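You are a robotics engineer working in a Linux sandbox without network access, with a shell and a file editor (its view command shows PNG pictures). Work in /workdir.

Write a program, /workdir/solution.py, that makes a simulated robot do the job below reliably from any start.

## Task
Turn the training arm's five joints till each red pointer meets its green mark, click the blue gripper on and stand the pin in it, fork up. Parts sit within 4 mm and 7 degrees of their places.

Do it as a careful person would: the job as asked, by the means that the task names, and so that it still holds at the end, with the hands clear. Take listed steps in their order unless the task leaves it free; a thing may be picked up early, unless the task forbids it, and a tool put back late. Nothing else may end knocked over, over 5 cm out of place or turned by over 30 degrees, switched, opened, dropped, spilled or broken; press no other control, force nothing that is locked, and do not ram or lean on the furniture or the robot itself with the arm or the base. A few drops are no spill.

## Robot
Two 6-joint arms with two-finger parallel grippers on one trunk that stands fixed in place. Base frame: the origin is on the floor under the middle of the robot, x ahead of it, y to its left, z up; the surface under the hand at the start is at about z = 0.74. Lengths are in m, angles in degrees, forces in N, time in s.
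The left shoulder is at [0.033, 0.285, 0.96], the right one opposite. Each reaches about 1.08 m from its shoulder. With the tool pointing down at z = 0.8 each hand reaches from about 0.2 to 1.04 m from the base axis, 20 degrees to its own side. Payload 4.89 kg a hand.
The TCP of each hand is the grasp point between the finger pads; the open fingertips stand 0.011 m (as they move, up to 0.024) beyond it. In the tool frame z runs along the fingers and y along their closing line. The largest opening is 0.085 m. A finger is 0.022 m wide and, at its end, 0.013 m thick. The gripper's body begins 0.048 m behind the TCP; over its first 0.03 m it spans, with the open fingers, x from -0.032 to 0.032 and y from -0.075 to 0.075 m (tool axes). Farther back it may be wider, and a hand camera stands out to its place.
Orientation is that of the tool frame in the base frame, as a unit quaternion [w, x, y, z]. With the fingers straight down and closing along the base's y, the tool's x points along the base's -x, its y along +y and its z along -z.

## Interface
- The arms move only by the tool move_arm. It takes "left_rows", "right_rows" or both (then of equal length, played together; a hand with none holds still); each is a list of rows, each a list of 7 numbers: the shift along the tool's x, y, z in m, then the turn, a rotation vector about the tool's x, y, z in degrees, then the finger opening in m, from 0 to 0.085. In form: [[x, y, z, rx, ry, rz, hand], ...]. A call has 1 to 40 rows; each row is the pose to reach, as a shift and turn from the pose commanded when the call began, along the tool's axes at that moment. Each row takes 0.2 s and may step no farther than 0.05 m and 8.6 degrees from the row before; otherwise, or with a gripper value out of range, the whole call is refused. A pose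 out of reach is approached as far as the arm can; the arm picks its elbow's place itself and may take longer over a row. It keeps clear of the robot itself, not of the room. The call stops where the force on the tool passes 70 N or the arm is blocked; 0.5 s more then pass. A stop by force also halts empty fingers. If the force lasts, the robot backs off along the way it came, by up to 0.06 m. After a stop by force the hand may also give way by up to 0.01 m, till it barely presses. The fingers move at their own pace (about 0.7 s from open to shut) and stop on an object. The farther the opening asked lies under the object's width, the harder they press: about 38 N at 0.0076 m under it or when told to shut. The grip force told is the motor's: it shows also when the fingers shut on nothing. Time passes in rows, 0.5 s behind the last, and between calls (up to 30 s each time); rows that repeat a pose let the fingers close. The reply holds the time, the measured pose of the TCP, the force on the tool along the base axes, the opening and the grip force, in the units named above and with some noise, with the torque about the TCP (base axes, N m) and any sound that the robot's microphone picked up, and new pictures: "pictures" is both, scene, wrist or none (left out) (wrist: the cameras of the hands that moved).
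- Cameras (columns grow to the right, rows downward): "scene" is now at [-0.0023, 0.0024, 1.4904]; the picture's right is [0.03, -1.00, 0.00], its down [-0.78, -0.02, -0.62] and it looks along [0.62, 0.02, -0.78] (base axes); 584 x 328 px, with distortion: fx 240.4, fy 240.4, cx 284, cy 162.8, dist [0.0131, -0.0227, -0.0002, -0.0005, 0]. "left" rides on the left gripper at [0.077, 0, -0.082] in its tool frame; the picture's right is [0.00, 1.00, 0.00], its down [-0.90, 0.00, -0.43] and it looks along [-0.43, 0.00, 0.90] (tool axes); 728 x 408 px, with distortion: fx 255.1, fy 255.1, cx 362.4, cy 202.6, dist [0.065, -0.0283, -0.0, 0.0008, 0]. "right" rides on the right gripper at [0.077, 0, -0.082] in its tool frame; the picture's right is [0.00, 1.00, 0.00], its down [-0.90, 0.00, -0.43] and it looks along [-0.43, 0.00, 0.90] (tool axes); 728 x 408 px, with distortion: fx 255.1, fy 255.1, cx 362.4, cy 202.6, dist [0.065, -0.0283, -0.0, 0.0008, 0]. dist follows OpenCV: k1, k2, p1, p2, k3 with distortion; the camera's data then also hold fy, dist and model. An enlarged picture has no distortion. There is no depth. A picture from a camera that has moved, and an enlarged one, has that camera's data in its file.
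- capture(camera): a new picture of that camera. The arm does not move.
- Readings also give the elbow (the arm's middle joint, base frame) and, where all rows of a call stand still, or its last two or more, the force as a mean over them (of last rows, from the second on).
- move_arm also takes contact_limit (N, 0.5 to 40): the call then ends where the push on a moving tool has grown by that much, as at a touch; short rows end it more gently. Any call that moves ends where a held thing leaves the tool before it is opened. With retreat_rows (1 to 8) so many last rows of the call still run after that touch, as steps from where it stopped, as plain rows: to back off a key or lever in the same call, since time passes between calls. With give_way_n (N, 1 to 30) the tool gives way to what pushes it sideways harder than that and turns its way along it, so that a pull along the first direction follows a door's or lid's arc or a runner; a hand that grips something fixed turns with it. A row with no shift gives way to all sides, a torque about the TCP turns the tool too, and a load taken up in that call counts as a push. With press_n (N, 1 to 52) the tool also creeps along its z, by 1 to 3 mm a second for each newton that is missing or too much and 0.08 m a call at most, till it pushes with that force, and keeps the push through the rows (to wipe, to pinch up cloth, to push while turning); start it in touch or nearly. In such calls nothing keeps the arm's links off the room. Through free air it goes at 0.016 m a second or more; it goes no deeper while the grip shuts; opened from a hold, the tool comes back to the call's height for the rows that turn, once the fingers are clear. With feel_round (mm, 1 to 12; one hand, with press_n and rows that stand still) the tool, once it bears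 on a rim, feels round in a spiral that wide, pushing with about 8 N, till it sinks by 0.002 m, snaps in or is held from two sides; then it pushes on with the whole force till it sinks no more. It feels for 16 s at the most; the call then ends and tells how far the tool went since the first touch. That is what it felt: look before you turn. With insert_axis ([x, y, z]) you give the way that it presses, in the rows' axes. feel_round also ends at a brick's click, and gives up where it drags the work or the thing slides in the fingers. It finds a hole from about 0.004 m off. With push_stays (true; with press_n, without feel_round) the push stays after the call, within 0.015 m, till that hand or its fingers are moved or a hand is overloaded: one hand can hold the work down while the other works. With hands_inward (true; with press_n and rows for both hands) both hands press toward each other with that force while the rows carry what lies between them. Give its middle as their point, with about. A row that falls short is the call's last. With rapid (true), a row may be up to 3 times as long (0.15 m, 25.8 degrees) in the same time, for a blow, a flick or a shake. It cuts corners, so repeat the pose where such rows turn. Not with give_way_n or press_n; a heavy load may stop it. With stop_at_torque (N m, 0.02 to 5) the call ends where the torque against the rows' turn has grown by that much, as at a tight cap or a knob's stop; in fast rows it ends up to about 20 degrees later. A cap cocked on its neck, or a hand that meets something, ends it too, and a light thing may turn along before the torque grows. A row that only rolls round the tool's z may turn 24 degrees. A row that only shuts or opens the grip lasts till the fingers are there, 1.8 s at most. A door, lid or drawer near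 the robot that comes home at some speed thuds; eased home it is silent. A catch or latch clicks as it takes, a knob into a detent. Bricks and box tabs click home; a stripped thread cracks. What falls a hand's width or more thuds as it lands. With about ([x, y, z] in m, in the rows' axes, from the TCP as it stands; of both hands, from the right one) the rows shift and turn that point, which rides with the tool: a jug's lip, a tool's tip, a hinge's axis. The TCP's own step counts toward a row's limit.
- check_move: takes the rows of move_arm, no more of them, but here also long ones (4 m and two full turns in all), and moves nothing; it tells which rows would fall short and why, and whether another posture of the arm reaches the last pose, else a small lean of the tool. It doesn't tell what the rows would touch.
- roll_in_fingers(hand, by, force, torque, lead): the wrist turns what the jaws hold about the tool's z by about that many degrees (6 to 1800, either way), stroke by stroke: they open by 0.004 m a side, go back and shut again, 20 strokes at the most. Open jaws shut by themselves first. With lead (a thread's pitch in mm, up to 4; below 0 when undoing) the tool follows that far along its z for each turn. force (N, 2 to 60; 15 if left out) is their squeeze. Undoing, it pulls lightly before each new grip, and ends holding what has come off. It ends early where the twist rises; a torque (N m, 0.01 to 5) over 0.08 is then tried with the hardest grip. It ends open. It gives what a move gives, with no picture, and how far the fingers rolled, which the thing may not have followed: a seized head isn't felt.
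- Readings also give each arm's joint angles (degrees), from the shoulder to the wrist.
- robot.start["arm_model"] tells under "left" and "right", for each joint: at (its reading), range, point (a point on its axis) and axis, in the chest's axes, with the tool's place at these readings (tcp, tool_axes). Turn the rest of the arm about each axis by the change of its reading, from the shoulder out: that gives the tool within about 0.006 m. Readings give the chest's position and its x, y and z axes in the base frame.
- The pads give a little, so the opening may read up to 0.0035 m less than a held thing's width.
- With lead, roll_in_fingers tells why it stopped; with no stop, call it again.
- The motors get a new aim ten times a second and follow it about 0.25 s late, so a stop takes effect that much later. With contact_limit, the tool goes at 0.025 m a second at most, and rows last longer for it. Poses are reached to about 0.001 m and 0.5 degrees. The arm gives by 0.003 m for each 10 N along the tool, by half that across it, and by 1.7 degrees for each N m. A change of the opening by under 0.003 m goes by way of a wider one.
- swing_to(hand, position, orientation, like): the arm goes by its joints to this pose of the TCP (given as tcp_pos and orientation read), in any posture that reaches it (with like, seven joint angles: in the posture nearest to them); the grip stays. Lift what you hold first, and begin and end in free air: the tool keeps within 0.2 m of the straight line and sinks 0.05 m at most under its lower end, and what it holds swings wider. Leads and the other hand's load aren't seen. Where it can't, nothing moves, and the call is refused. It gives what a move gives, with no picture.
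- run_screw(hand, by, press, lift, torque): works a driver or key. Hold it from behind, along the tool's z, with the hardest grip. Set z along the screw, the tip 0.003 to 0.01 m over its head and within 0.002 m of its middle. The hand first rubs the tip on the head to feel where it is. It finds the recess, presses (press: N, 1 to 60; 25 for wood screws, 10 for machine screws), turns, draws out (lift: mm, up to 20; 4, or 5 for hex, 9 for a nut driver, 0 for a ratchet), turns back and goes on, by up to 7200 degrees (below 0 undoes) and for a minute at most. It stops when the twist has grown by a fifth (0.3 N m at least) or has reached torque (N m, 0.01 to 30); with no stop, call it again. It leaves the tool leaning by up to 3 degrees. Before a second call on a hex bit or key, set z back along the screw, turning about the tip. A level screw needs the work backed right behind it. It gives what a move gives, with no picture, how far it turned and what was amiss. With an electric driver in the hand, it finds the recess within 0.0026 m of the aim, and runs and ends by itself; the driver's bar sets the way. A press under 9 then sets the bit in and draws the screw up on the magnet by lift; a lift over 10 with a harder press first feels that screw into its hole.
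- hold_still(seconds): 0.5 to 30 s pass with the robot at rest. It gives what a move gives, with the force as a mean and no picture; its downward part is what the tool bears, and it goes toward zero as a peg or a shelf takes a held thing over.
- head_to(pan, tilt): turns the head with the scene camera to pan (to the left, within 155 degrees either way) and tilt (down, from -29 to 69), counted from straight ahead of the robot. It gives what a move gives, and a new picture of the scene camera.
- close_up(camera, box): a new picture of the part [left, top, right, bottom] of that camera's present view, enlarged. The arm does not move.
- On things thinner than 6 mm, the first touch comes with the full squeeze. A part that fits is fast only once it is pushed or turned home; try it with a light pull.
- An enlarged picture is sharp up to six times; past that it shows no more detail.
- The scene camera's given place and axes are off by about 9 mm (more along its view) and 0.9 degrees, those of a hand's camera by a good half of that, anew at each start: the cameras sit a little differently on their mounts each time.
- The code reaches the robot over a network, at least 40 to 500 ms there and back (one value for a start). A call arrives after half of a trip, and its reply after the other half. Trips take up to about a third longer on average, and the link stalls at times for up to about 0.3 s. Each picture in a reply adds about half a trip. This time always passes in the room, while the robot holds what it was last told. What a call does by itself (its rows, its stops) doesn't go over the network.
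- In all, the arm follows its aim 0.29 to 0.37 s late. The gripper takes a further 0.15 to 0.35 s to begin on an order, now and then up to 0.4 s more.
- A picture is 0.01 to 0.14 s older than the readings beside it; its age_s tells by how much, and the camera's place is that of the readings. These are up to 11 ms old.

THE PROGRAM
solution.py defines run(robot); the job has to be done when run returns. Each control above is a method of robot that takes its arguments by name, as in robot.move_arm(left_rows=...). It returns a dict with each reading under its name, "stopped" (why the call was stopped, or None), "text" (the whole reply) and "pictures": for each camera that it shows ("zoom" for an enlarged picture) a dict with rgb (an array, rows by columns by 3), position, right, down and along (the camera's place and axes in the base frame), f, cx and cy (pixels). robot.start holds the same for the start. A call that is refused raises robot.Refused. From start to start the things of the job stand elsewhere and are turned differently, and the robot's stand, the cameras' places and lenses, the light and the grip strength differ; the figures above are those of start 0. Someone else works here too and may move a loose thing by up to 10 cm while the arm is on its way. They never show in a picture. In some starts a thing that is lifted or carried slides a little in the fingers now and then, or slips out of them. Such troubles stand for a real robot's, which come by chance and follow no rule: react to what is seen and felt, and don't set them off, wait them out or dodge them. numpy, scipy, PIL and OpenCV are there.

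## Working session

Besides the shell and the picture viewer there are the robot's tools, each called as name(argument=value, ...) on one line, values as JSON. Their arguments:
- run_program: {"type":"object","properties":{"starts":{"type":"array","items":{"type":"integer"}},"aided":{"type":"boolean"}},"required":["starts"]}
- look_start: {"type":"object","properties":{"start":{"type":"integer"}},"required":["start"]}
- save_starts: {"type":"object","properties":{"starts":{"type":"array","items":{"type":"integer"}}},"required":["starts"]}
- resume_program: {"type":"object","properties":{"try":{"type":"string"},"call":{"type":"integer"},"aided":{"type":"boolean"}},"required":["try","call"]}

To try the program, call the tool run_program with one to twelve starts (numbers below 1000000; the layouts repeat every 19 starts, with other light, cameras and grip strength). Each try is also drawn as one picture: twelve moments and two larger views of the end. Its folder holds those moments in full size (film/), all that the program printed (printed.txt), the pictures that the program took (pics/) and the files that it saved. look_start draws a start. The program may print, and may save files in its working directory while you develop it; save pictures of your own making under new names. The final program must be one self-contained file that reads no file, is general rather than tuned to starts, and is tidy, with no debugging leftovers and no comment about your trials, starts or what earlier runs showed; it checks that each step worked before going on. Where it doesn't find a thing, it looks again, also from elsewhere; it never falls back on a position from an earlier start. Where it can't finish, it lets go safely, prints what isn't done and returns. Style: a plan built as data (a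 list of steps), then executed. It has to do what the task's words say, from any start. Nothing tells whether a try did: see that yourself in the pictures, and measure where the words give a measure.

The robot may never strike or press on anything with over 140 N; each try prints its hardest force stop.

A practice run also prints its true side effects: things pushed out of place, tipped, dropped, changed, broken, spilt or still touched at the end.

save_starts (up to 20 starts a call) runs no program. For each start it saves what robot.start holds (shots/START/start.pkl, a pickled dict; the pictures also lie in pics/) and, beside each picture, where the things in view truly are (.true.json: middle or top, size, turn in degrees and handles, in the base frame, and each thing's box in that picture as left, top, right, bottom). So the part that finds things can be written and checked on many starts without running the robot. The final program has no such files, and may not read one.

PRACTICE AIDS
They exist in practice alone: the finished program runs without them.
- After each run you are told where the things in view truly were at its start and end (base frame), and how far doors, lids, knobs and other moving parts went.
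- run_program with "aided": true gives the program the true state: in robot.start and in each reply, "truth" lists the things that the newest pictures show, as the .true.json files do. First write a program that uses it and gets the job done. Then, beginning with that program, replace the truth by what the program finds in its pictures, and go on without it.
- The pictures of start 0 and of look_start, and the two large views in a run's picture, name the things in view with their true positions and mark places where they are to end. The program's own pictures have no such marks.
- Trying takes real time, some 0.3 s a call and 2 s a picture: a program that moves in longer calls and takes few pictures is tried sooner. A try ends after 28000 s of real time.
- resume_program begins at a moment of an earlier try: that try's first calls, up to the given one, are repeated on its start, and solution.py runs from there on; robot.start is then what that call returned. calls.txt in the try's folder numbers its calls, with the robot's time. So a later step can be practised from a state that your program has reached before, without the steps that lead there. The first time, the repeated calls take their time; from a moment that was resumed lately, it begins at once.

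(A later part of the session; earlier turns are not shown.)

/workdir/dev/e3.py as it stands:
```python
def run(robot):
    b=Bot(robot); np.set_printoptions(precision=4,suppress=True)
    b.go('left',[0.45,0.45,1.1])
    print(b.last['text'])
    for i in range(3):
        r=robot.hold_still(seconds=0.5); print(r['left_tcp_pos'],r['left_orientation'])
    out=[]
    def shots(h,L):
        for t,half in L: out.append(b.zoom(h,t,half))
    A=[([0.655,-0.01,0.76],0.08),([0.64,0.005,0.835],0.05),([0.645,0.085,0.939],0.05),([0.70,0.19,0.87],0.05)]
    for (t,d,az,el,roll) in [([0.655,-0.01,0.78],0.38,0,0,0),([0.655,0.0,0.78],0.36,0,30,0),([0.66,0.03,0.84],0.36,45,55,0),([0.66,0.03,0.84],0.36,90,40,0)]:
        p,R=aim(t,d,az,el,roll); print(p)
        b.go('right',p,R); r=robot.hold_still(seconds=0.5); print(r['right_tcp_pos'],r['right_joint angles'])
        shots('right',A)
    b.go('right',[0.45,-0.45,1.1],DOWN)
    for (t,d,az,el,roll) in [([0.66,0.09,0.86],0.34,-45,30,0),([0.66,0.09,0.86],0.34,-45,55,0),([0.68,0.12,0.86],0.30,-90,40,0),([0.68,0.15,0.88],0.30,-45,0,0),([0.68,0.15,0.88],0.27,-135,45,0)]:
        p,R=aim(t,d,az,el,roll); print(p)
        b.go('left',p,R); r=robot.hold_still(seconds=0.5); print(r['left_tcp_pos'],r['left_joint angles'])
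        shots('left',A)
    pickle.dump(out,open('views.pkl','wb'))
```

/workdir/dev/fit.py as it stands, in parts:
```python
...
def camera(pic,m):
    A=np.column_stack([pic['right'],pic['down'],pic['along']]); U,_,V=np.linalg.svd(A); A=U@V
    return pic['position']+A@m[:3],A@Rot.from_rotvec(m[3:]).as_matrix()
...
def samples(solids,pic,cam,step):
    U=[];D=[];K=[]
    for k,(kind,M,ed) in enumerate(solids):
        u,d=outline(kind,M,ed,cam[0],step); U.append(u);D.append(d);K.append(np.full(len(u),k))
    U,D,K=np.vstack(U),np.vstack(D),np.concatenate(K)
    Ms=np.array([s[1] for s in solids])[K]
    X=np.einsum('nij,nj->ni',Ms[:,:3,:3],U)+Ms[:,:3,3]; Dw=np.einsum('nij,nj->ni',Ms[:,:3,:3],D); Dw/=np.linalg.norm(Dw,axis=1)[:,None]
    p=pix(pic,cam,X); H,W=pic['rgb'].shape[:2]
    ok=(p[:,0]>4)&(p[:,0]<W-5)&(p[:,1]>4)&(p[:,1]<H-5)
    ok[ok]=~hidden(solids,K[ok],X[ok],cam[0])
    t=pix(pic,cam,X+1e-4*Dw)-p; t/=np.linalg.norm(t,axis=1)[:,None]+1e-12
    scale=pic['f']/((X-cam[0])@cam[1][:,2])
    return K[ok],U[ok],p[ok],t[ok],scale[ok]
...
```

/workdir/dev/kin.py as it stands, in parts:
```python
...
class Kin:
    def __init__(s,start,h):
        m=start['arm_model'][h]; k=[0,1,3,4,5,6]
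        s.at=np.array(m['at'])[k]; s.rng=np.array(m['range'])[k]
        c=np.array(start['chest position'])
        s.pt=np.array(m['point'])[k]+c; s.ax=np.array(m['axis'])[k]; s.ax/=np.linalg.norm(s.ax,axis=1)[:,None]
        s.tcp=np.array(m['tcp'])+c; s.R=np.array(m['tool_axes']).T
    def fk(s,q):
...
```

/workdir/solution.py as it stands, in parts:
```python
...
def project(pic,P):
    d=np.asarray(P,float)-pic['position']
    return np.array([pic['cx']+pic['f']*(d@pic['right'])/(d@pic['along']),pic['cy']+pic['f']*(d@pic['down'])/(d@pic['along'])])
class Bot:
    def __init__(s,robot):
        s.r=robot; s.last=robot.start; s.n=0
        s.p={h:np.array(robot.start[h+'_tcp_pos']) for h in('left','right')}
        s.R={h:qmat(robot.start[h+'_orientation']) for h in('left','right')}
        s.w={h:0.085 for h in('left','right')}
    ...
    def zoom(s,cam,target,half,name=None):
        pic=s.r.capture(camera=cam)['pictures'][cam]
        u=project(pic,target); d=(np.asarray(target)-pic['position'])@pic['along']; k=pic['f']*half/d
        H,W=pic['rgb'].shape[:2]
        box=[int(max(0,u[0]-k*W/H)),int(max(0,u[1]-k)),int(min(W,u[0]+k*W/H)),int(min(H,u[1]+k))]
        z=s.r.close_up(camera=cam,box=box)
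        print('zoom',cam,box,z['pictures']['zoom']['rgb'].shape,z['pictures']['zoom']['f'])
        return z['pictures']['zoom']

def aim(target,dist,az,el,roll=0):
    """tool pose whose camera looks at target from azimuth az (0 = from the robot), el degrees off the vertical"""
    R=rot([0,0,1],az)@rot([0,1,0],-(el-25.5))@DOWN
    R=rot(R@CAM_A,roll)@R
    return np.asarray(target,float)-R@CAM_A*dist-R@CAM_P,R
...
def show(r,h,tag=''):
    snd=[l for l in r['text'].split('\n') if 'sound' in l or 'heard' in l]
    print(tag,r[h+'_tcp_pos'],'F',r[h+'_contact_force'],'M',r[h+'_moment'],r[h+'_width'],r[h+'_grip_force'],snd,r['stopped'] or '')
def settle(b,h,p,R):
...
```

```bash
cd /workdir; mkdir -p src; cat > src/a_shapes.py <<'E'
"""Turn the training arm to its marks, click the blue gripper on and stand the pin in it.

Things are measured by fitting their outlines to the edges in enlarged pictures.
Poses are 4 x 4 matrices in metres; shapes are given in millimetres.
"""
from collections import namedtuple
from itertools import product

import cv2
import numpy as np
from numpy.linalg import inv, norm


class Stuck(Exception):
    """A step cannot be carried out."""


# ---------------------------------------------------------------- poses

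X, Y, Z = np.eye(3)
MM = 0.001


def shift(offset):
    pose = np.eye(4)
    pose[:3, 3] = offset
    return pose


def pose_of(vector):
    """The pose for a shift followed by a rotation vector in degrees."""
    pose = shift(vector[:3])
    pose[:3, :3] = cv2.Rodrigues(np.radians(np.array(vector[3:], float)))[0]
    return pose


def vector_of(pose):
    return np.r_[pose[:3, 3], np.degrees(Rotation.from_matrix(pose[:3, :3]).as_rotvec())]


def turn(axis, degrees):
    return pose_of([0, 0, 0, *(axis * degrees)])


def moved(pose, points):
    return np.asarray(points, float) @ pose[:3, :3].T + pose[:3, 3]


def apart(a, b):
    """Distance and angle between two poses."""
    step = vector_of(inv(a) @ b)
    return norm(step[:3]), norm(step[3:])


def line(start, end, step=0.02, degrees=5.0):
    """Poses along the straight way from start to end, without the start."""
    way = vector_of(inv(start) @ end)
    count = int(max(1, np.ceil(norm(way[:3]) / step), np.ceil(norm(way[3:]) / degrees)))
    return [start @ pose_of(way * k / count) for k in range(1, count + 1)]


def backed(tool, distance):
    return tool @ shift(-distance * Z)


def tilt_of(tool):
    """Degrees by which a tool leans from pointing straight down."""
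    return np.degrees(np.arccos(np.clip(-tool[2, 2], -1, 1)))


DOWN = turn(Y, 180)

# ---------------------------------------------------------------- shapes

# A solid is the unit cylinder or cube under an affine map. `edges` names those that show well:
# "side", "top", "foot" and, only where they stand against the background, "outline".
Solid = namedtuple("Solid", "round map edges")


def _solid(is_round, half_x, half_y, low, high, edges, at):
    stretch = np.diag([half_x * MM, half_y * MM, (high - low) / 2 * MM, 1])
    return Solid(is_round, shift(np.r_[at, (low + high) / 2] * MM) @ stretch, edges.split())


def cylinder(radius, low, high, edges="", at=(0, 0)):
    return _solid(True, radius, radius, low, high, edges, at)


def cuboid(half_x, half_y, low, high, edges="", at=(0, 0)):
    return _solid(False, half_x, half_y, low, high, edges, at)


def placed(solids, pose):
    return [Solid(s.round, pose @ s.map, s.edges) for s in solids]


def surface(solids, spacing=0.006):
    """Points spread over the solids' surfaces."""
    clouds = []
    for solid in solids:
        counts = np.ceil(2 * norm(solid.map[:3, :3], axis=0) / spacing).astype(int) + 1
        grid = np.stack(np.meshgrid(*(np.linspace(-1, 1, n) for n in counts)), -1).reshape(-1, 3)
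        grid = grid[np.abs(grid).max(1) == 1]
        if solid.round:
            grid[:, :2] *= (np.abs(grid[:, :2]).max(1) / (norm(grid[:, :2], axis=1) + 1e-9))[:, None]
        clouds.append(moved(solid.map, grid))
    return np.vstack(clouds)


def _housing(radius, dial, height):
    solids = [cylinder(radius, -14, 15, "side"), cylinder(dial, 15, 18.6, "top foot"),
              cylinder(radius - 4, -18, -14)]
    return placed(solids, shift(height * MM * Z) @ turn(Y, 90))


def _hub(radius):
    return placed([cylinder(radius, -16, 15, "side"), cylinder(radius - 4, 15, 20)], turn(Y, 90))


# The training arm from the base plate outwards; x of a link runs along its hinge.
LINKS = [
    [cuboid(64.5, 64.5, 0, 8.2, "top"), cylinder(47.9, 8, 20, "top"), cylinder(31, 20, 40),
     cylinder(14, 40, 80)]
    + [cylinder(4.65, 8.2, 13.6, "side outline", at) for at in product((-53, 53), repeat=2)],
    _housing(25, 36.8, 0),
    _hub(23) + [cylinder(14, 0, 120, "side")] + _housing(22, 33.9, 120),
    _hub(20) + [cylinder(12, 0, 120, "side")] + _housing(19, 30.9, 120),
    _hub(17) + [cylinder(12.5, 0, 33, "side"), cylinder(18.5, 33, 36, "top foot"),
                cylinder(11, 36, 44, "side")],
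    [cuboid(9.8, 16.5, 44.4, 57.5, "outline"), cuboid(5.2, 5.2, 57.5, 67.7, "side top")],
]
JOINTS = ["turret", "shoulder", "elbow", "wrist", "flange"]
SHOULDER_HEIGHT = 0.0959
DETENT = 15.0
# Joint angles count from where the pointer meets its mark. The leaflet's first picture
# serves as the first guess at them.
LEAFLET_ANGLES = (-45.0, 60.0, -60.0, 120.0, 90.0)
MARKS = np.zeros(5)


def link_poses(base, angles):
    turret = base @ turn(Z, angles[0] + 180) @ shift(SHOULDER_HEIGHT * Z)
    upper = turret @ shift((0.04, 0, 0)) @ turn(X, angles[1] - 30)
    fore = upper @ shift((0.04, 0, 0.12)) @ turn(X, angles[2] + 150)
    wrist = fore @ shift((0.04, 0, 0.12)) @ turn(X, angles[3] - 120)
    return [base, turret, upper, fore, wrist, wrist @ turn(Z, angles[4])]


def arm_solids(base, angles, links=range(6)):
    poses = link_poses(base, angles)
    return [solid for k in links for solid in placed(LINKS[k], poses[k])]


# seat: its place on the flange. widths: across its x and y. pinch: how far up the fingertips
# stay. depth: how far it sinks into its seat.
Part = namedtuple("Part", "name solids seat widths pinch depth")

GRIPPER = Part(
    "blue gripper",
    [cuboid(20.7, 12.2, 0, 21.8, "outline"), cuboid(12.25, 10.3, 21.8, 37.3, "side top"),
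     cuboid(3.3, 5.8, 21.8, 27.6, "side top", (15.5, 0)),
     cuboid(3.3, 5.8, 21.8, 27.6, "side top", (-15.5, 0)), cylinder(7.8, 37.3, 37.32, "top")],
    shift(0.058 * Z) @ turn(Z, 90), (0.042, 0.025), 0.005, 0.010)
PIN = Part(
    "pin",
    [cylinder(6, 1, 16.5, "side foot"), cylinder(9, 16.9, 20.7, "side top foot"),
     cylinder(6.6, 23, 28, "side"), cylinder(8.8, 30.3, 37.7, "side top foot"),
     cylinder(5.5, 40, 47, "side"), cylinder(8.7, 48.5, 52, "side foot"),
     cuboid(2, 5.5, 52, 67.8, "outline", (5.5, 0)), cuboid(2, 5.5, 52, 67.8, "outline", (-5.5, 0))],
    GRIPPER.seat @ shift(0.022 * Z), (0.018, 0.018), 0.028, 0.0155)
HOLES = (0, -30, 30)
HOLE_FLOOR = 0.004
BLOCK = [cuboid(49.9, 30, 0, 18, "side top")] + [
    cylinder(6.5, 18, 18.02, "top", (x, 0)) for x in HOLES[1:]]
# The leaflet, from the middle of its lower edge; x points away from the reader.
LEAFLET = placed([cuboid(2, 215, 0, 295)], turn(Y, 22)) + [cuboid(97, 215, 0, 3, at=(97, 0))]


def fingertip(opening):
    """How far the fingertips stand beyond the TCP."""
    return 0.011 + 0.013 * np.sqrt(max(0.0, 1 - (opening / 0.085) ** 2))


def finger_solids(opening):
    half, tip = opening / 2 / MM, fingertip(opening) / MM
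    return [solid for side in (-1, 1) for solid in (
        cuboid(11, 6.5, tip - 36, tip, at=(0, side * (half + 6.5))),
        cuboid(15, 16, -60, tip - 36, at=(0, side * (half + 16))))]


# The gripper's body, its stem and the hand camera.
HAND_BODY = [cuboid(34, 70, -90, -48), cuboid(40, 40, -200, -80), cuboid(35, 26, -125, -62, at=(70, 0))]


E
sed -i 's/^from numpy.linalg import inv, norm/from numpy.linalg import inv, norm\nfrom scipy.spatial.transform import Rotation/' src/a_shapes.py
cat > src/b_vision.py <<'E'
# ---------------------------------------------------------------- fitting shapes to pictures

def _strokes(start, end, size, step):
    """Points along a straight edge, short of its corners, and their direction."""
    start, end = np.array(start, float), np.array(end, float)
    count = max(2, int(norm((end - start) * size) / step))
    margin = min(0.15, 1 / count)
    return start + np.outer(np.linspace(margin, 1 - margin, count), end - start), np.tile(end - start, (count, 1))


def edge_points(solid, eye, step):
    """The edges of a solid that face the eye: points and tangents in its unit coordinates."""
    eye = moved(inv(solid.map), eye)
    size = norm(solid.map[:3, :3], axis=0)
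    found = [(np.zeros((0, 3)), np.zeros((0, 3)))]
    if solid.round:
        if "side" in solid.edges and norm(eye[:2]) > 1.05:
            for sign in (-1, 1):
                a = np.arctan2(eye[1], eye[0]) + sign * np.arccos(1 / norm(eye[:2]))
                found.append(_strokes([np.cos(a), np.sin(a), -1], [np.cos(a), np.sin(a), 1], size, step))
        a = np.linspace(0, 2 * np.pi, max(12, int(2 * np.pi * size[0] / step)), endpoint=False)
        ring = np.c_[np.cos(a), np.sin(a), 0 * a]
        wall = ring @ eye > 1
        for name, end in (("top", 1), ("foot", -1)):
            face = eye[2] * end > 1
            seen = (wall | face) & (name in solid.edges) | (wall ^ face) & ("outline" in solid.edges)
            found.append((ring[seen] + end * Z, np.cross(Z, ring[seen])))
    else:
        for axis, u, v in product(range(3), (-1, 1), (-1, 1)):
            middle = np.roll([0.0, u, v], axis)
            faces = np.sum(middle * eye > 1)
            name = ("foot", "side", "top")[int(middle[2]) + 1]
            if faces and name in solid.edges or faces == 1 and "outline" in solid.edges:
                found.append(_strokes(middle - np.eye(3)[axis], middle + np.eye(3)[axis], size, step))
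    return np.vstack([f[0] for f in found]), np.vstack([f[1] for f in found])


def hidden(points, eye, solids, owners=-1):
    """Which points lie behind a solid other than their owner."""
    behind = np.zeros(len(points), bool)
    length = norm(points - eye, axis=1)
    for index, solid in enumerate(solids):
        unit = inv(solid.map)
        origin, rays = moved(unit, eye), (points - eye) @ unit[:3, :3].T + 1e-12
        first, second = (-1 - origin) / rays, (1 - origin) / rays
        enter, leave = np.minimum(first, second), np.maximum(first, second)
        if solid.round:
            a, b = (rays[:, :2] ** 2).sum(1), rays[:, :2] @ origin[:2]
            root = np.sqrt(np.maximum(b * b - a * (origin[:2] @ origin[:2] - 1), 0))
            enter[:, :2], leave[:, :2] = ((-b - root) / a)[:, None], ((-b + root) / a)[:, None]
        enter, leave = enter.max(1), leave.min(1)
        behind |= (enter < leave) & (leave > 0) & (enter < 1 - 0.0004 / length) & (owners != index)
    return behind


def camera_pose(picture):
    pose = shift(picture["position"])
    pose[:3, :3] = Rotation.from_matrix(
        np.column_stack([picture[axis] for axis in ("right", "down", "along")])).as_matrix()
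    return pose


Edges = namedtuple("Edges", "owner unit pixel normal scale")


class View:
    """An enlarged picture. `mount` corrects its camera's given pose; `cover` are solids in the way."""

    def __init__(self, picture, mount, cover=()):
        self.rgb = np.ascontiguousarray(picture["rgb"])
        self.focal, self.centre = picture["f"], np.array([picture["cx"], picture["cy"]]) - 0.5
        self.given, self.cover = camera_pose(picture), list(cover)
        self.pose = self.given @ pose_of(mount)
        self.tones = np.sqrt(self.rgb.astype(np.float32) * 255)
        self.soft = cv2.GaussianBlur(self.tones, (0, 0), 0.9)
        self.flows = {}

    def pixels(self, points):
        local = (points - self.pose[:3, 3]) @ self.pose[:3, :3]
        return local[..., :2] / np.maximum(local[..., 2:], 1e-3) * self.focal + self.centre

    def scale(self, points):
        """Pixels per metre at the points."""
        return self.focal / np.maximum((points - self.pose[:3, 3]) @ self.pose[:3, 2], 1e-3)

    def on_level(self, pixels, height):
        """Where the rays through the pixels meet a level plane."""
        flat = (np.asarray(pixels, float) - self.centre) / self.focal
        rays = flat @ self.pose[:3, :2].T + self.pose[:3, 2]
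        return self.pose[:3, 3] + rays * (height - self.pose[2, 3]) / np.minimum(rays[..., 2:], -1e-3)

    def inside(self, pixels):
        return ((pixels > 4) & (pixels < np.array(self.rgb.shape[1::-1]) - 5)).all(-1)

    def edges(self, solids, step):
        """The solids' edges as they would show in this picture."""
        eye = self.pose[:3, 3]
        found = [edge_points(solid, eye, step) for solid in solids]
        owner = np.concatenate([np.full(len(f[0]), k) for k, f in enumerate(found)])
        unit, tangent = np.vstack([f[0] for f in found]), np.vstack([f[1] for f in found])
        points = on_solids(solids, owner, unit)
        pixel = self.pixels(points)
        along = self.pixels(on_solids(solids, owner, unit + 0.01 * tangent)) - pixel
        normal = along[:, ::-1] * (-1, 1) / (norm(along, axis=1, keepdims=True) + 1e-12)
        seen = self.inside(pixel) & ~hidden(points, eye, solids + self.cover, owner)
        return Edges(owner[seen], unit[seen], pixel[seen], normal[seen], self.scale(points)[seen])

    def nearest(self, edges, reach):
        """For each edge point, the offset in pixels to the likeliest edge in the picture, and its weight."""
        reach = np.maximum(reach * edges.scale, 2.0)[:, None]
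        steps = np.arange(-np.ceil(reach.max()) - 2, np.ceil(reach.max()) + 3)
        across = edges.pixel[:, None] + steps[:, None] * edges.normal[:, None]
        along = (edges.normal[:, ::-1] * (1, -1))[:, None]
        profile = sum(sampled(self.soft, across + k * along) for k in (-2, 0, 2)) / 3
        slope = norm(profile[:, 2:] - profile[:, :-2], axis=2)
        before, at, after = slope[:, :-2], slope[:, 1:-1], slope[:, 2:]
        offset = steps[2:-2] + 0.5 * (before - after) / np.minimum(before - 2 * at + after, -1e-6)
        peak = (at >= before) & (at > after) & (at > 6) & (np.abs(offset) < reach)
        merit = np.where(peak, np.sqrt(at) * np.exp(-(steps[2:-2] / reach) ** 2), 0)
        best = np.arange(len(merit)), merit.argmax(1)
        return np.where(peak, offset, 0)[best], np.where(peak, np.minimum(at / 25, 1), 0)[best]

    def flow(self, blur):
        """The direction of the picture's edges as a doubled angle, of length 1 where they are clear."""
        if blur not in self.flows:
            soft = cv2.GaussianBlur(self.tones, (0, 0), 0.8 * blur + 0.5)
            gx, gy = (cv2.Sobel(soft, -1, *order) * blur / 4 for order in ((1, 0), (0, 1)))
            xx, yy, xy = (gx * gx).sum(2), (gy * gy).sum(2), (gx * gy).sum(2)
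            self.flows[blur] = np.dstack([xx - yy, 2 * xy]) / (xx + yy + 15 ** 2)[..., None]
        return self.flows[blur]

    def best_slide(self, edges, span, grain):
        """The slide in pixels, within span, that lays the edges best on the picture's, and its score."""
        if len(edges.pixel) < 10:
            return np.zeros(2), 0.0
        scale = np.median(edges.scale)
        blur = max(1, int(grain * scale))
        steps = np.arange(-int(span * scale / blur), int(span * scale / blur) + 1) * float(blur)
        slides = np.stack(np.meshgrid(steps, steps), -1).reshape(-1, 2)
        some = np.linspace(0, len(edges.pixel) - 1, min(len(edges.pixel), 250)).astype(int)
        nx, ny = edges.normal[some].T
        flow = sampled(self.flow(blur), edges.pixel[some, None] + slides, cv2.BORDER_CONSTANT)
        scores = np.einsum("psk,kp->s", flow, np.array([nx * nx - ny * ny, 2 * nx * ny])) / len(some)
        return slides[scores.argmax()], float(scores.max())


def sampled(image, pixels, border=cv2.BORDER_REPLICATE):
    return cv2.remap(image, pixels.astype(np.float32), None, cv2.INTER_LINEAR, borderMode=border)


def on_solids(solids, owner, unit):
    maps = np.array([solid.map for solid in solids])[owner]
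    return np.einsum("nij,nj->ni", maps[:, :3, :3], unit) + maps[:, :3, 3]


FINE = (0.003, 0.002, 0.0015, 0.001, 0.0007)


def fit(model, spread, views, spans=(), reaches=FINE, step=0.002):
    """The changes, of about the given spread, with which model(changes) matches the views best.

    The model returns solids and may move the views' cameras. Each of the spans first
    slides the whole outline by up to that far; the reaches then bound the search per point.
    """
    spread = np.array(spread, float)
    free = np.flatnonzero(spread)
    changes = np.zeros(len(spread))
    for span, reach in [(span, 0.003) for span in spans] + [(0, reach) for reach in reaches]:
        solids = model(changes)
        matches = []
        for view in views:
            edges = view.edges(solids, step)
            if len(edges.pixel):
                if span:
                    edges = edges._replace(pixel=edges.pixel + view.best_slide(edges, span, span / 20)[0])
                offset, weight = view.nearest(edges, reach)
                matches.append((view, edges, edges.pixel + offset[:, None] * edges.normal, weight))
        if not matches:
            break

        def misses(trial):
            shapes = model(trial)
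            return np.concatenate([
                ((view.pixels(on_solids(shapes, e.owner, e.unit)) - target) * e.normal).sum(1) / e.scale
                for view, e, target, _ in matches])

        miss, strength = misses(changes), np.concatenate([match[3] for match in matches])
        slopes = np.column_stack([misses(changes + nudge) - miss for nudge in np.diag(spread / 1000)[free]]) * 1000
        prior, move = changes[free] / spread[free], np.zeros(len(free))
        for _ in range(6):
            weight = strength / (1 + ((miss + slopes @ move) / (span / 2 or reach / 3)) ** 2) ** 2 / MM ** 2
            move = -np.linalg.solve(slopes.T @ (slopes * weight[:, None]) + np.eye(len(free)),
                                    slopes.T @ (weight * miss) + prior)
        changes[free] += move * spread[free]
    model(changes)
    return changes


def support(solids, views, others=(), step=0.0015):
    """The share of the solids' visible edges that the pictures bear out; None if they hardly show."""
    hits = []
    for view in views:
        edges = view.edges(solids + unlined(others), step)
        if len(edges.pixel):
            offset, weight = view.nearest(edges, 0.001)
            hits += list((weight > 0) & (np.abs(offset) < np.maximum(0.0005 * edges.scale, 0.8)))
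    return float(np.mean(hits)) if len(hits) >= 20 else None


def unlined(solids):
    """The solids as mere cover, with no edges to match."""
    return [solid._replace(edges=[]) for solid in solids]


E
cat > src/c_hand.py <<'E'
# ---------------------------------------------------------------- the robot

class Camera:
    """One of the robot's cameras, with the correction of its mount found so far."""

    def __init__(self, robot, name):
        self.robot, self.name = robot, name
        self.lens = robot.start["pictures"][name]
        self.mount = np.zeros(6)

    def enlarged(self, given, points, margin, cover=()):
        """A View of the points and a margin in metres round them, from the camera's given pose."""
        local = moved(inv(given @ pose_of(self.mount)), np.reshape(points, (-1, 3)))
        depth = np.maximum(local[:, 2:], 0.03)
        focal, size = self.lens["f"], np.array(self.lens["rgb"].shape[1::-1])
        pixels = local[:, :2] / depth * focal + (self.lens["cx"], self.lens["cy"])
        low, high = (pixels - margin * focal / depth).min(0), (pixels + margin * focal / depth).max(0)
        extent = size * np.clip(((high - low) / size).max(), 1 / 6, 1)
        corner = np.clip((low + high - extent) / 2, 0, size - extent)
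        reply = self.robot.close_up(camera=self.name, box=[int(v) for v in np.r_[corner, corner + extent]])
        return View(reply["pictures"]["zoom"], self.mount, cover)


class Head(Camera):
    def __init__(self, robot):
        super().__init__(robot, "scene")
        self.given = camera_pose(self.lens)

    def face(self, pan, tilt):
        self.given = camera_pose(self.robot.head_to(pan=pan, tilt=tilt)["pictures"]["scene"])

    def view(self, points, margin):
        return self.enlarged(self.given, points, margin)


class Hand(Camera):
    """An arm with its gripper and camera."""

    WIDE = 0.085
    REAL_JOINTS = [0, 1, 3, 4, 5, 6]
    LINK_RADIUS = 0.07

    def __init__(self, robot, name):
        super().__init__(robot, name)
        model = robot.start["arm_model"][name]
        chest = shift(robot.start["chest position"])
        chest[:3, :3] = np.transpose(robot.start["chest axes"])
        self.rest, self.range, self.points, self.axes = (
            np.array(model[key], float)[self.REAL_JOINTS] for key in ("at", "range", "point", "axis"))
        self.points, self.axes = moved(chest, self.points), self.axes @ chest[:3, :3].T
        self.tool = shift(model["tcp"])
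        self.tool[:3, :3] = Rotation.from_matrix(np.transpose(model["tool_axes"])).as_matrix()
        self.tool = chest @ self.tool
        self.sounds = []
        self.note(robot.start)
        self.aim, self.opening = self.pose, self.WIDE
        self.eye = inv(self.pose) @ camera_pose(self.lens)
        self.home = shift((0.36, np.sign(self.points[0, 1]) * 0.55, 1.17)) @ DOWN
        self.base = None   # the training arm's base plate, as this arm's own readings place it
        self.load = None   # (part, its pose in the tool's frame)

    def note(self, reply):
        w, x, y, z = reply[self.name + "_orientation"]
        self.pose = shift(reply[self.name + "_tcp_pos"])
        self.pose[:3, :3] = Rotation.from_quat([x, y, z, w]).as_matrix()
        self.joints = np.array(reply[self.name + "_joint angles"], float)[self.REAL_JOINTS]
        self.force = np.array(reply[self.name + "_contact_force"], float)
        self.width = reply[self.name + "_width"]
        for text in reply["text"].splitlines():
            if text.startswith("heard:"):
                self.sounds += text[6:].replace(",", " ").split()

    # kinematics

    def forward(self, joints):
        """The tool's pose, and a point on each joint's axis with that axis."""
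        pose, points, axes = np.eye(4), [], []
        for point, axis, angle in zip(self.points, self.axes, joints - self.rest):
            points.append(pose[:3, :3] @ point + pose[:3, 3])
            axes.append(pose[:3, :3] @ axis)
            about = turn(axis, angle)
            about[:3, 3] = point - about[:3, :3] @ point
            pose = pose @ about
        return pose @ self.tool, np.array(points), np.array(axes)

    def solve(self, goal, near=None):
        """Joint angles that reach the goal with room to spare, or None."""
        joints = (self.rest if near is None else near).copy()
        for _ in range(25):
            tool, points, axes = self.forward(joints)
            miss = np.r_[goal[:3, 3] - tool[:3, 3], 0.3 * cv2.Rodrigues(goal[:3, :3] @ tool[:3, :3].T)[0].ravel()]
            if norm(miss) < 1e-4:
                spare = (joints > self.range[:, 0] + 6) & (joints < self.range[:, 1] - 6)
                return joints if spare.all() and 12 < joints[2] < 145 and 25 < joints[4] < 155 else None
            slopes = np.vstack([np.cross(axes, tool[:3, 3] - points).T, 0.3 * axes.T])
            step = np.degrees(np.linalg.solve(slopes.T @ slopes + 1e-4 * np.eye(6), slopes.T @ miss))
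            joints = np.clip(joints + step * min(1, 25 / np.abs(step).max()), *self.range.T)
        return None

    def room(self, joints, solids, obstacles, floor):
        """The least gap between the arm, with these solids on its tool, and the obstacles or the floor."""
        tool, points, _ = self.forward(joints)
        local = moved(inv(tool), obstacles)
        gaps = []
        for solid in solids + HAND_BODY:
            half = norm(solid.map[:3, :3], axis=0)
            offsets = np.abs((local - solid.map[:3, 3]) @ (solid.map[:3, :3] / half)) - half
            gaps.append(np.sqrt((np.maximum(offsets, 0) ** 2).sum(1).min()))
            gaps.append((tool @ solid.map)[2] @ np.r_[-np.sign((tool @ solid.map)[2, :3]), 1] - floor)
        for a, b in zip(points[2:], points[3:]):
            share = np.clip((obstacles - a) @ (b - a) / ((b - a) @ (b - a)), 0, 1)
            gaps.append(min(norm(obstacles - a - share[:, None] * (b - a), axis=1).min(),
                            b[2] - floor) - self.LINK_RADIUS)
        return min(gaps)

    def sweep(self, start, end, step, degrees):
        """Joint angles along the even way between two sets, easing in and out, without the first."""
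        tools = [self.forward(start + (end - start) * k / 4)[0] for k in range(5)]
        length, angle = 4 * np.max([apart(a, b) for a, b in zip(tools, tools[1:])], axis=0)
        count = int(np.ceil(1.3 * max(length / step, angle / degrees))) + 1
        shares = np.arange(1, count + 1) / count
        shares = shares - 0.25 * np.sin(2 * np.pi * shares) / (2 * np.pi)
        return [start + (end - start) * share for share in shares]

    # motion

    def rows(self, poses):
        return [[*map(float, vector_of(inv(self.aim) @ pose)), float(self.opening)] for pose in poses]

    def allowed(self, poses):
        """Whether the robot itself finds the poses, taken in turn from here, within reach."""
        some = [poses[int(k)] for k in np.linspace(0, len(poses) - 1, min(len(poses), 30))]
        try:
            return "short" not in self.robot.check_move(**{self.name + "_rows": self.rows(some)})["text"]
        except self.robot.Refused:
            return False

    def follow(self, poses, **options):
        """Play the poses; False if the move was stopped or fell short."""
        for first in range(0, len(poses), 40):
            some = poses[first:first + 40]
            reply = self.robot.move_arm(**{self.name + "_rows": self.rows(some)}, **options)
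            self.note(reply)
            if reply["stopped"] or apart(self.pose, some[-1])[0] > 0.012:
                self.aim = self.pose
                return False
            self.aim = some[-1]
        return True

    def glide(self, goal, step=0.015, **options):
        """Go straight to the goal, keeping the offset by which the arm now follows its aim."""
        return self.follow(line(self.aim, self.aim @ inv(self.pose) @ goal, step), **options)

    def settle(self, goal, within=0.0004):
        """Bring the measured pose onto a goal in free air."""
        for _ in range(4):
            distance, angle = apart(self.pose, goal)
            if distance < within and angle < 0.25:
                break
            self.follow(line(self.aim, self.aim @ inv(self.pose) @ goal))
            self.follow([self.aim])

    def set_fingers(self, opening):
        self.opening = float(np.clip(opening, 0, self.WIDE))
        self.follow([self.aim])

    def pause(self):
        self.note(self.robot.hold_still(seconds=0.5))

    # looking

    def viewpoint(self, target, distance, bearing, slant):
        """The tool's pose with its camera looking at the target along a bearing, slant degrees off plumb."""
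        own_slant = np.degrees(np.arccos(self.eye[2, 2]))
        tool = turn(Z, bearing) @ turn(Y, own_slant - slant) @ DOWN
        eye = tool @ self.eye
        return shift(target - distance * eye[:3, 2] - eye[:3, 3]) @ tool

    def bearing(self, target):
        return np.degrees(np.arctan2(*(target - self.points[0])[1::-1]))

    def view(self, points, margin):
        self.pause()
        return self.enlarged(self.pose @ self.eye, points, margin, placed(finger_solids(self.width), self.pose))


E
cat > dev/e6.py <<'E'
import pickle
def run(robot):
    H=[Hand(robot,n) for n in('left','right')]; head=Head(robot)
    for h in H:
        up=h.pose.copy(); up[2,3]=1.12
        h.follow(line(h.aim,up,0.04)+line(up,h.home,0.04)); print(h.pose[:3,3],h.joints)
    head.face(0,50)
    pics={}
    pics['all']=robot.close_up(camera='scene',box=[0,0,584,328])['pictures']['zoom']
    v=head.view([[0.25,0.4,0.74],[0.25,-0.5,0.74],[1.05,0,0.74],[0.9,0,1.0]],0.0)
    t={k['name']:k for k in robot.capture(camera='scene')['truth']}
    p=np.array(t['training arm turret']['pivot'])
    z=head.view([p,p+[0.05,0.2,0.1],p+[0,0.1,0.2]],0.1)
    pk=lambda v:dict(rgb=v.rgb,f=v.focal,cx=v.centre[0]+.5,cy=v.centre[1]+.5,position=v.given[:3,3],right=v.given[:3,0],down=v.given[:3,1],along=v.given[:3,2])
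    pics['table']=pk(v); pics['arm']=pk(z); pics['truth']=t
    pickle.dump(pics,open('survey.pkl','wb'))
    if abs(p[0]-0.655)<0.01:
        h=H[1]
        r=robot.check_move(right_rows=h.rows([shift((0.5,-0.2,1.0))@DOWN])); print({k:v for k,v in r.items() if k!='truth'})
        for x in(0.2,0.25,0.3,0.35,0.4):
          for lean in(0,20,40):
            P=shift((x,-0.25,0.9))@turn(Y,-lean)@DOWN
            print(x,lean,h.solve(P),robot.check_move(right_rows=h.rows(line(h.aim,P,0.1,20)))['text'][:200])
E
cat src/a_shapes.py src/b_vision.py src/c_hand.py dev/e6.py > solution.py
```

```text
(no output)
```

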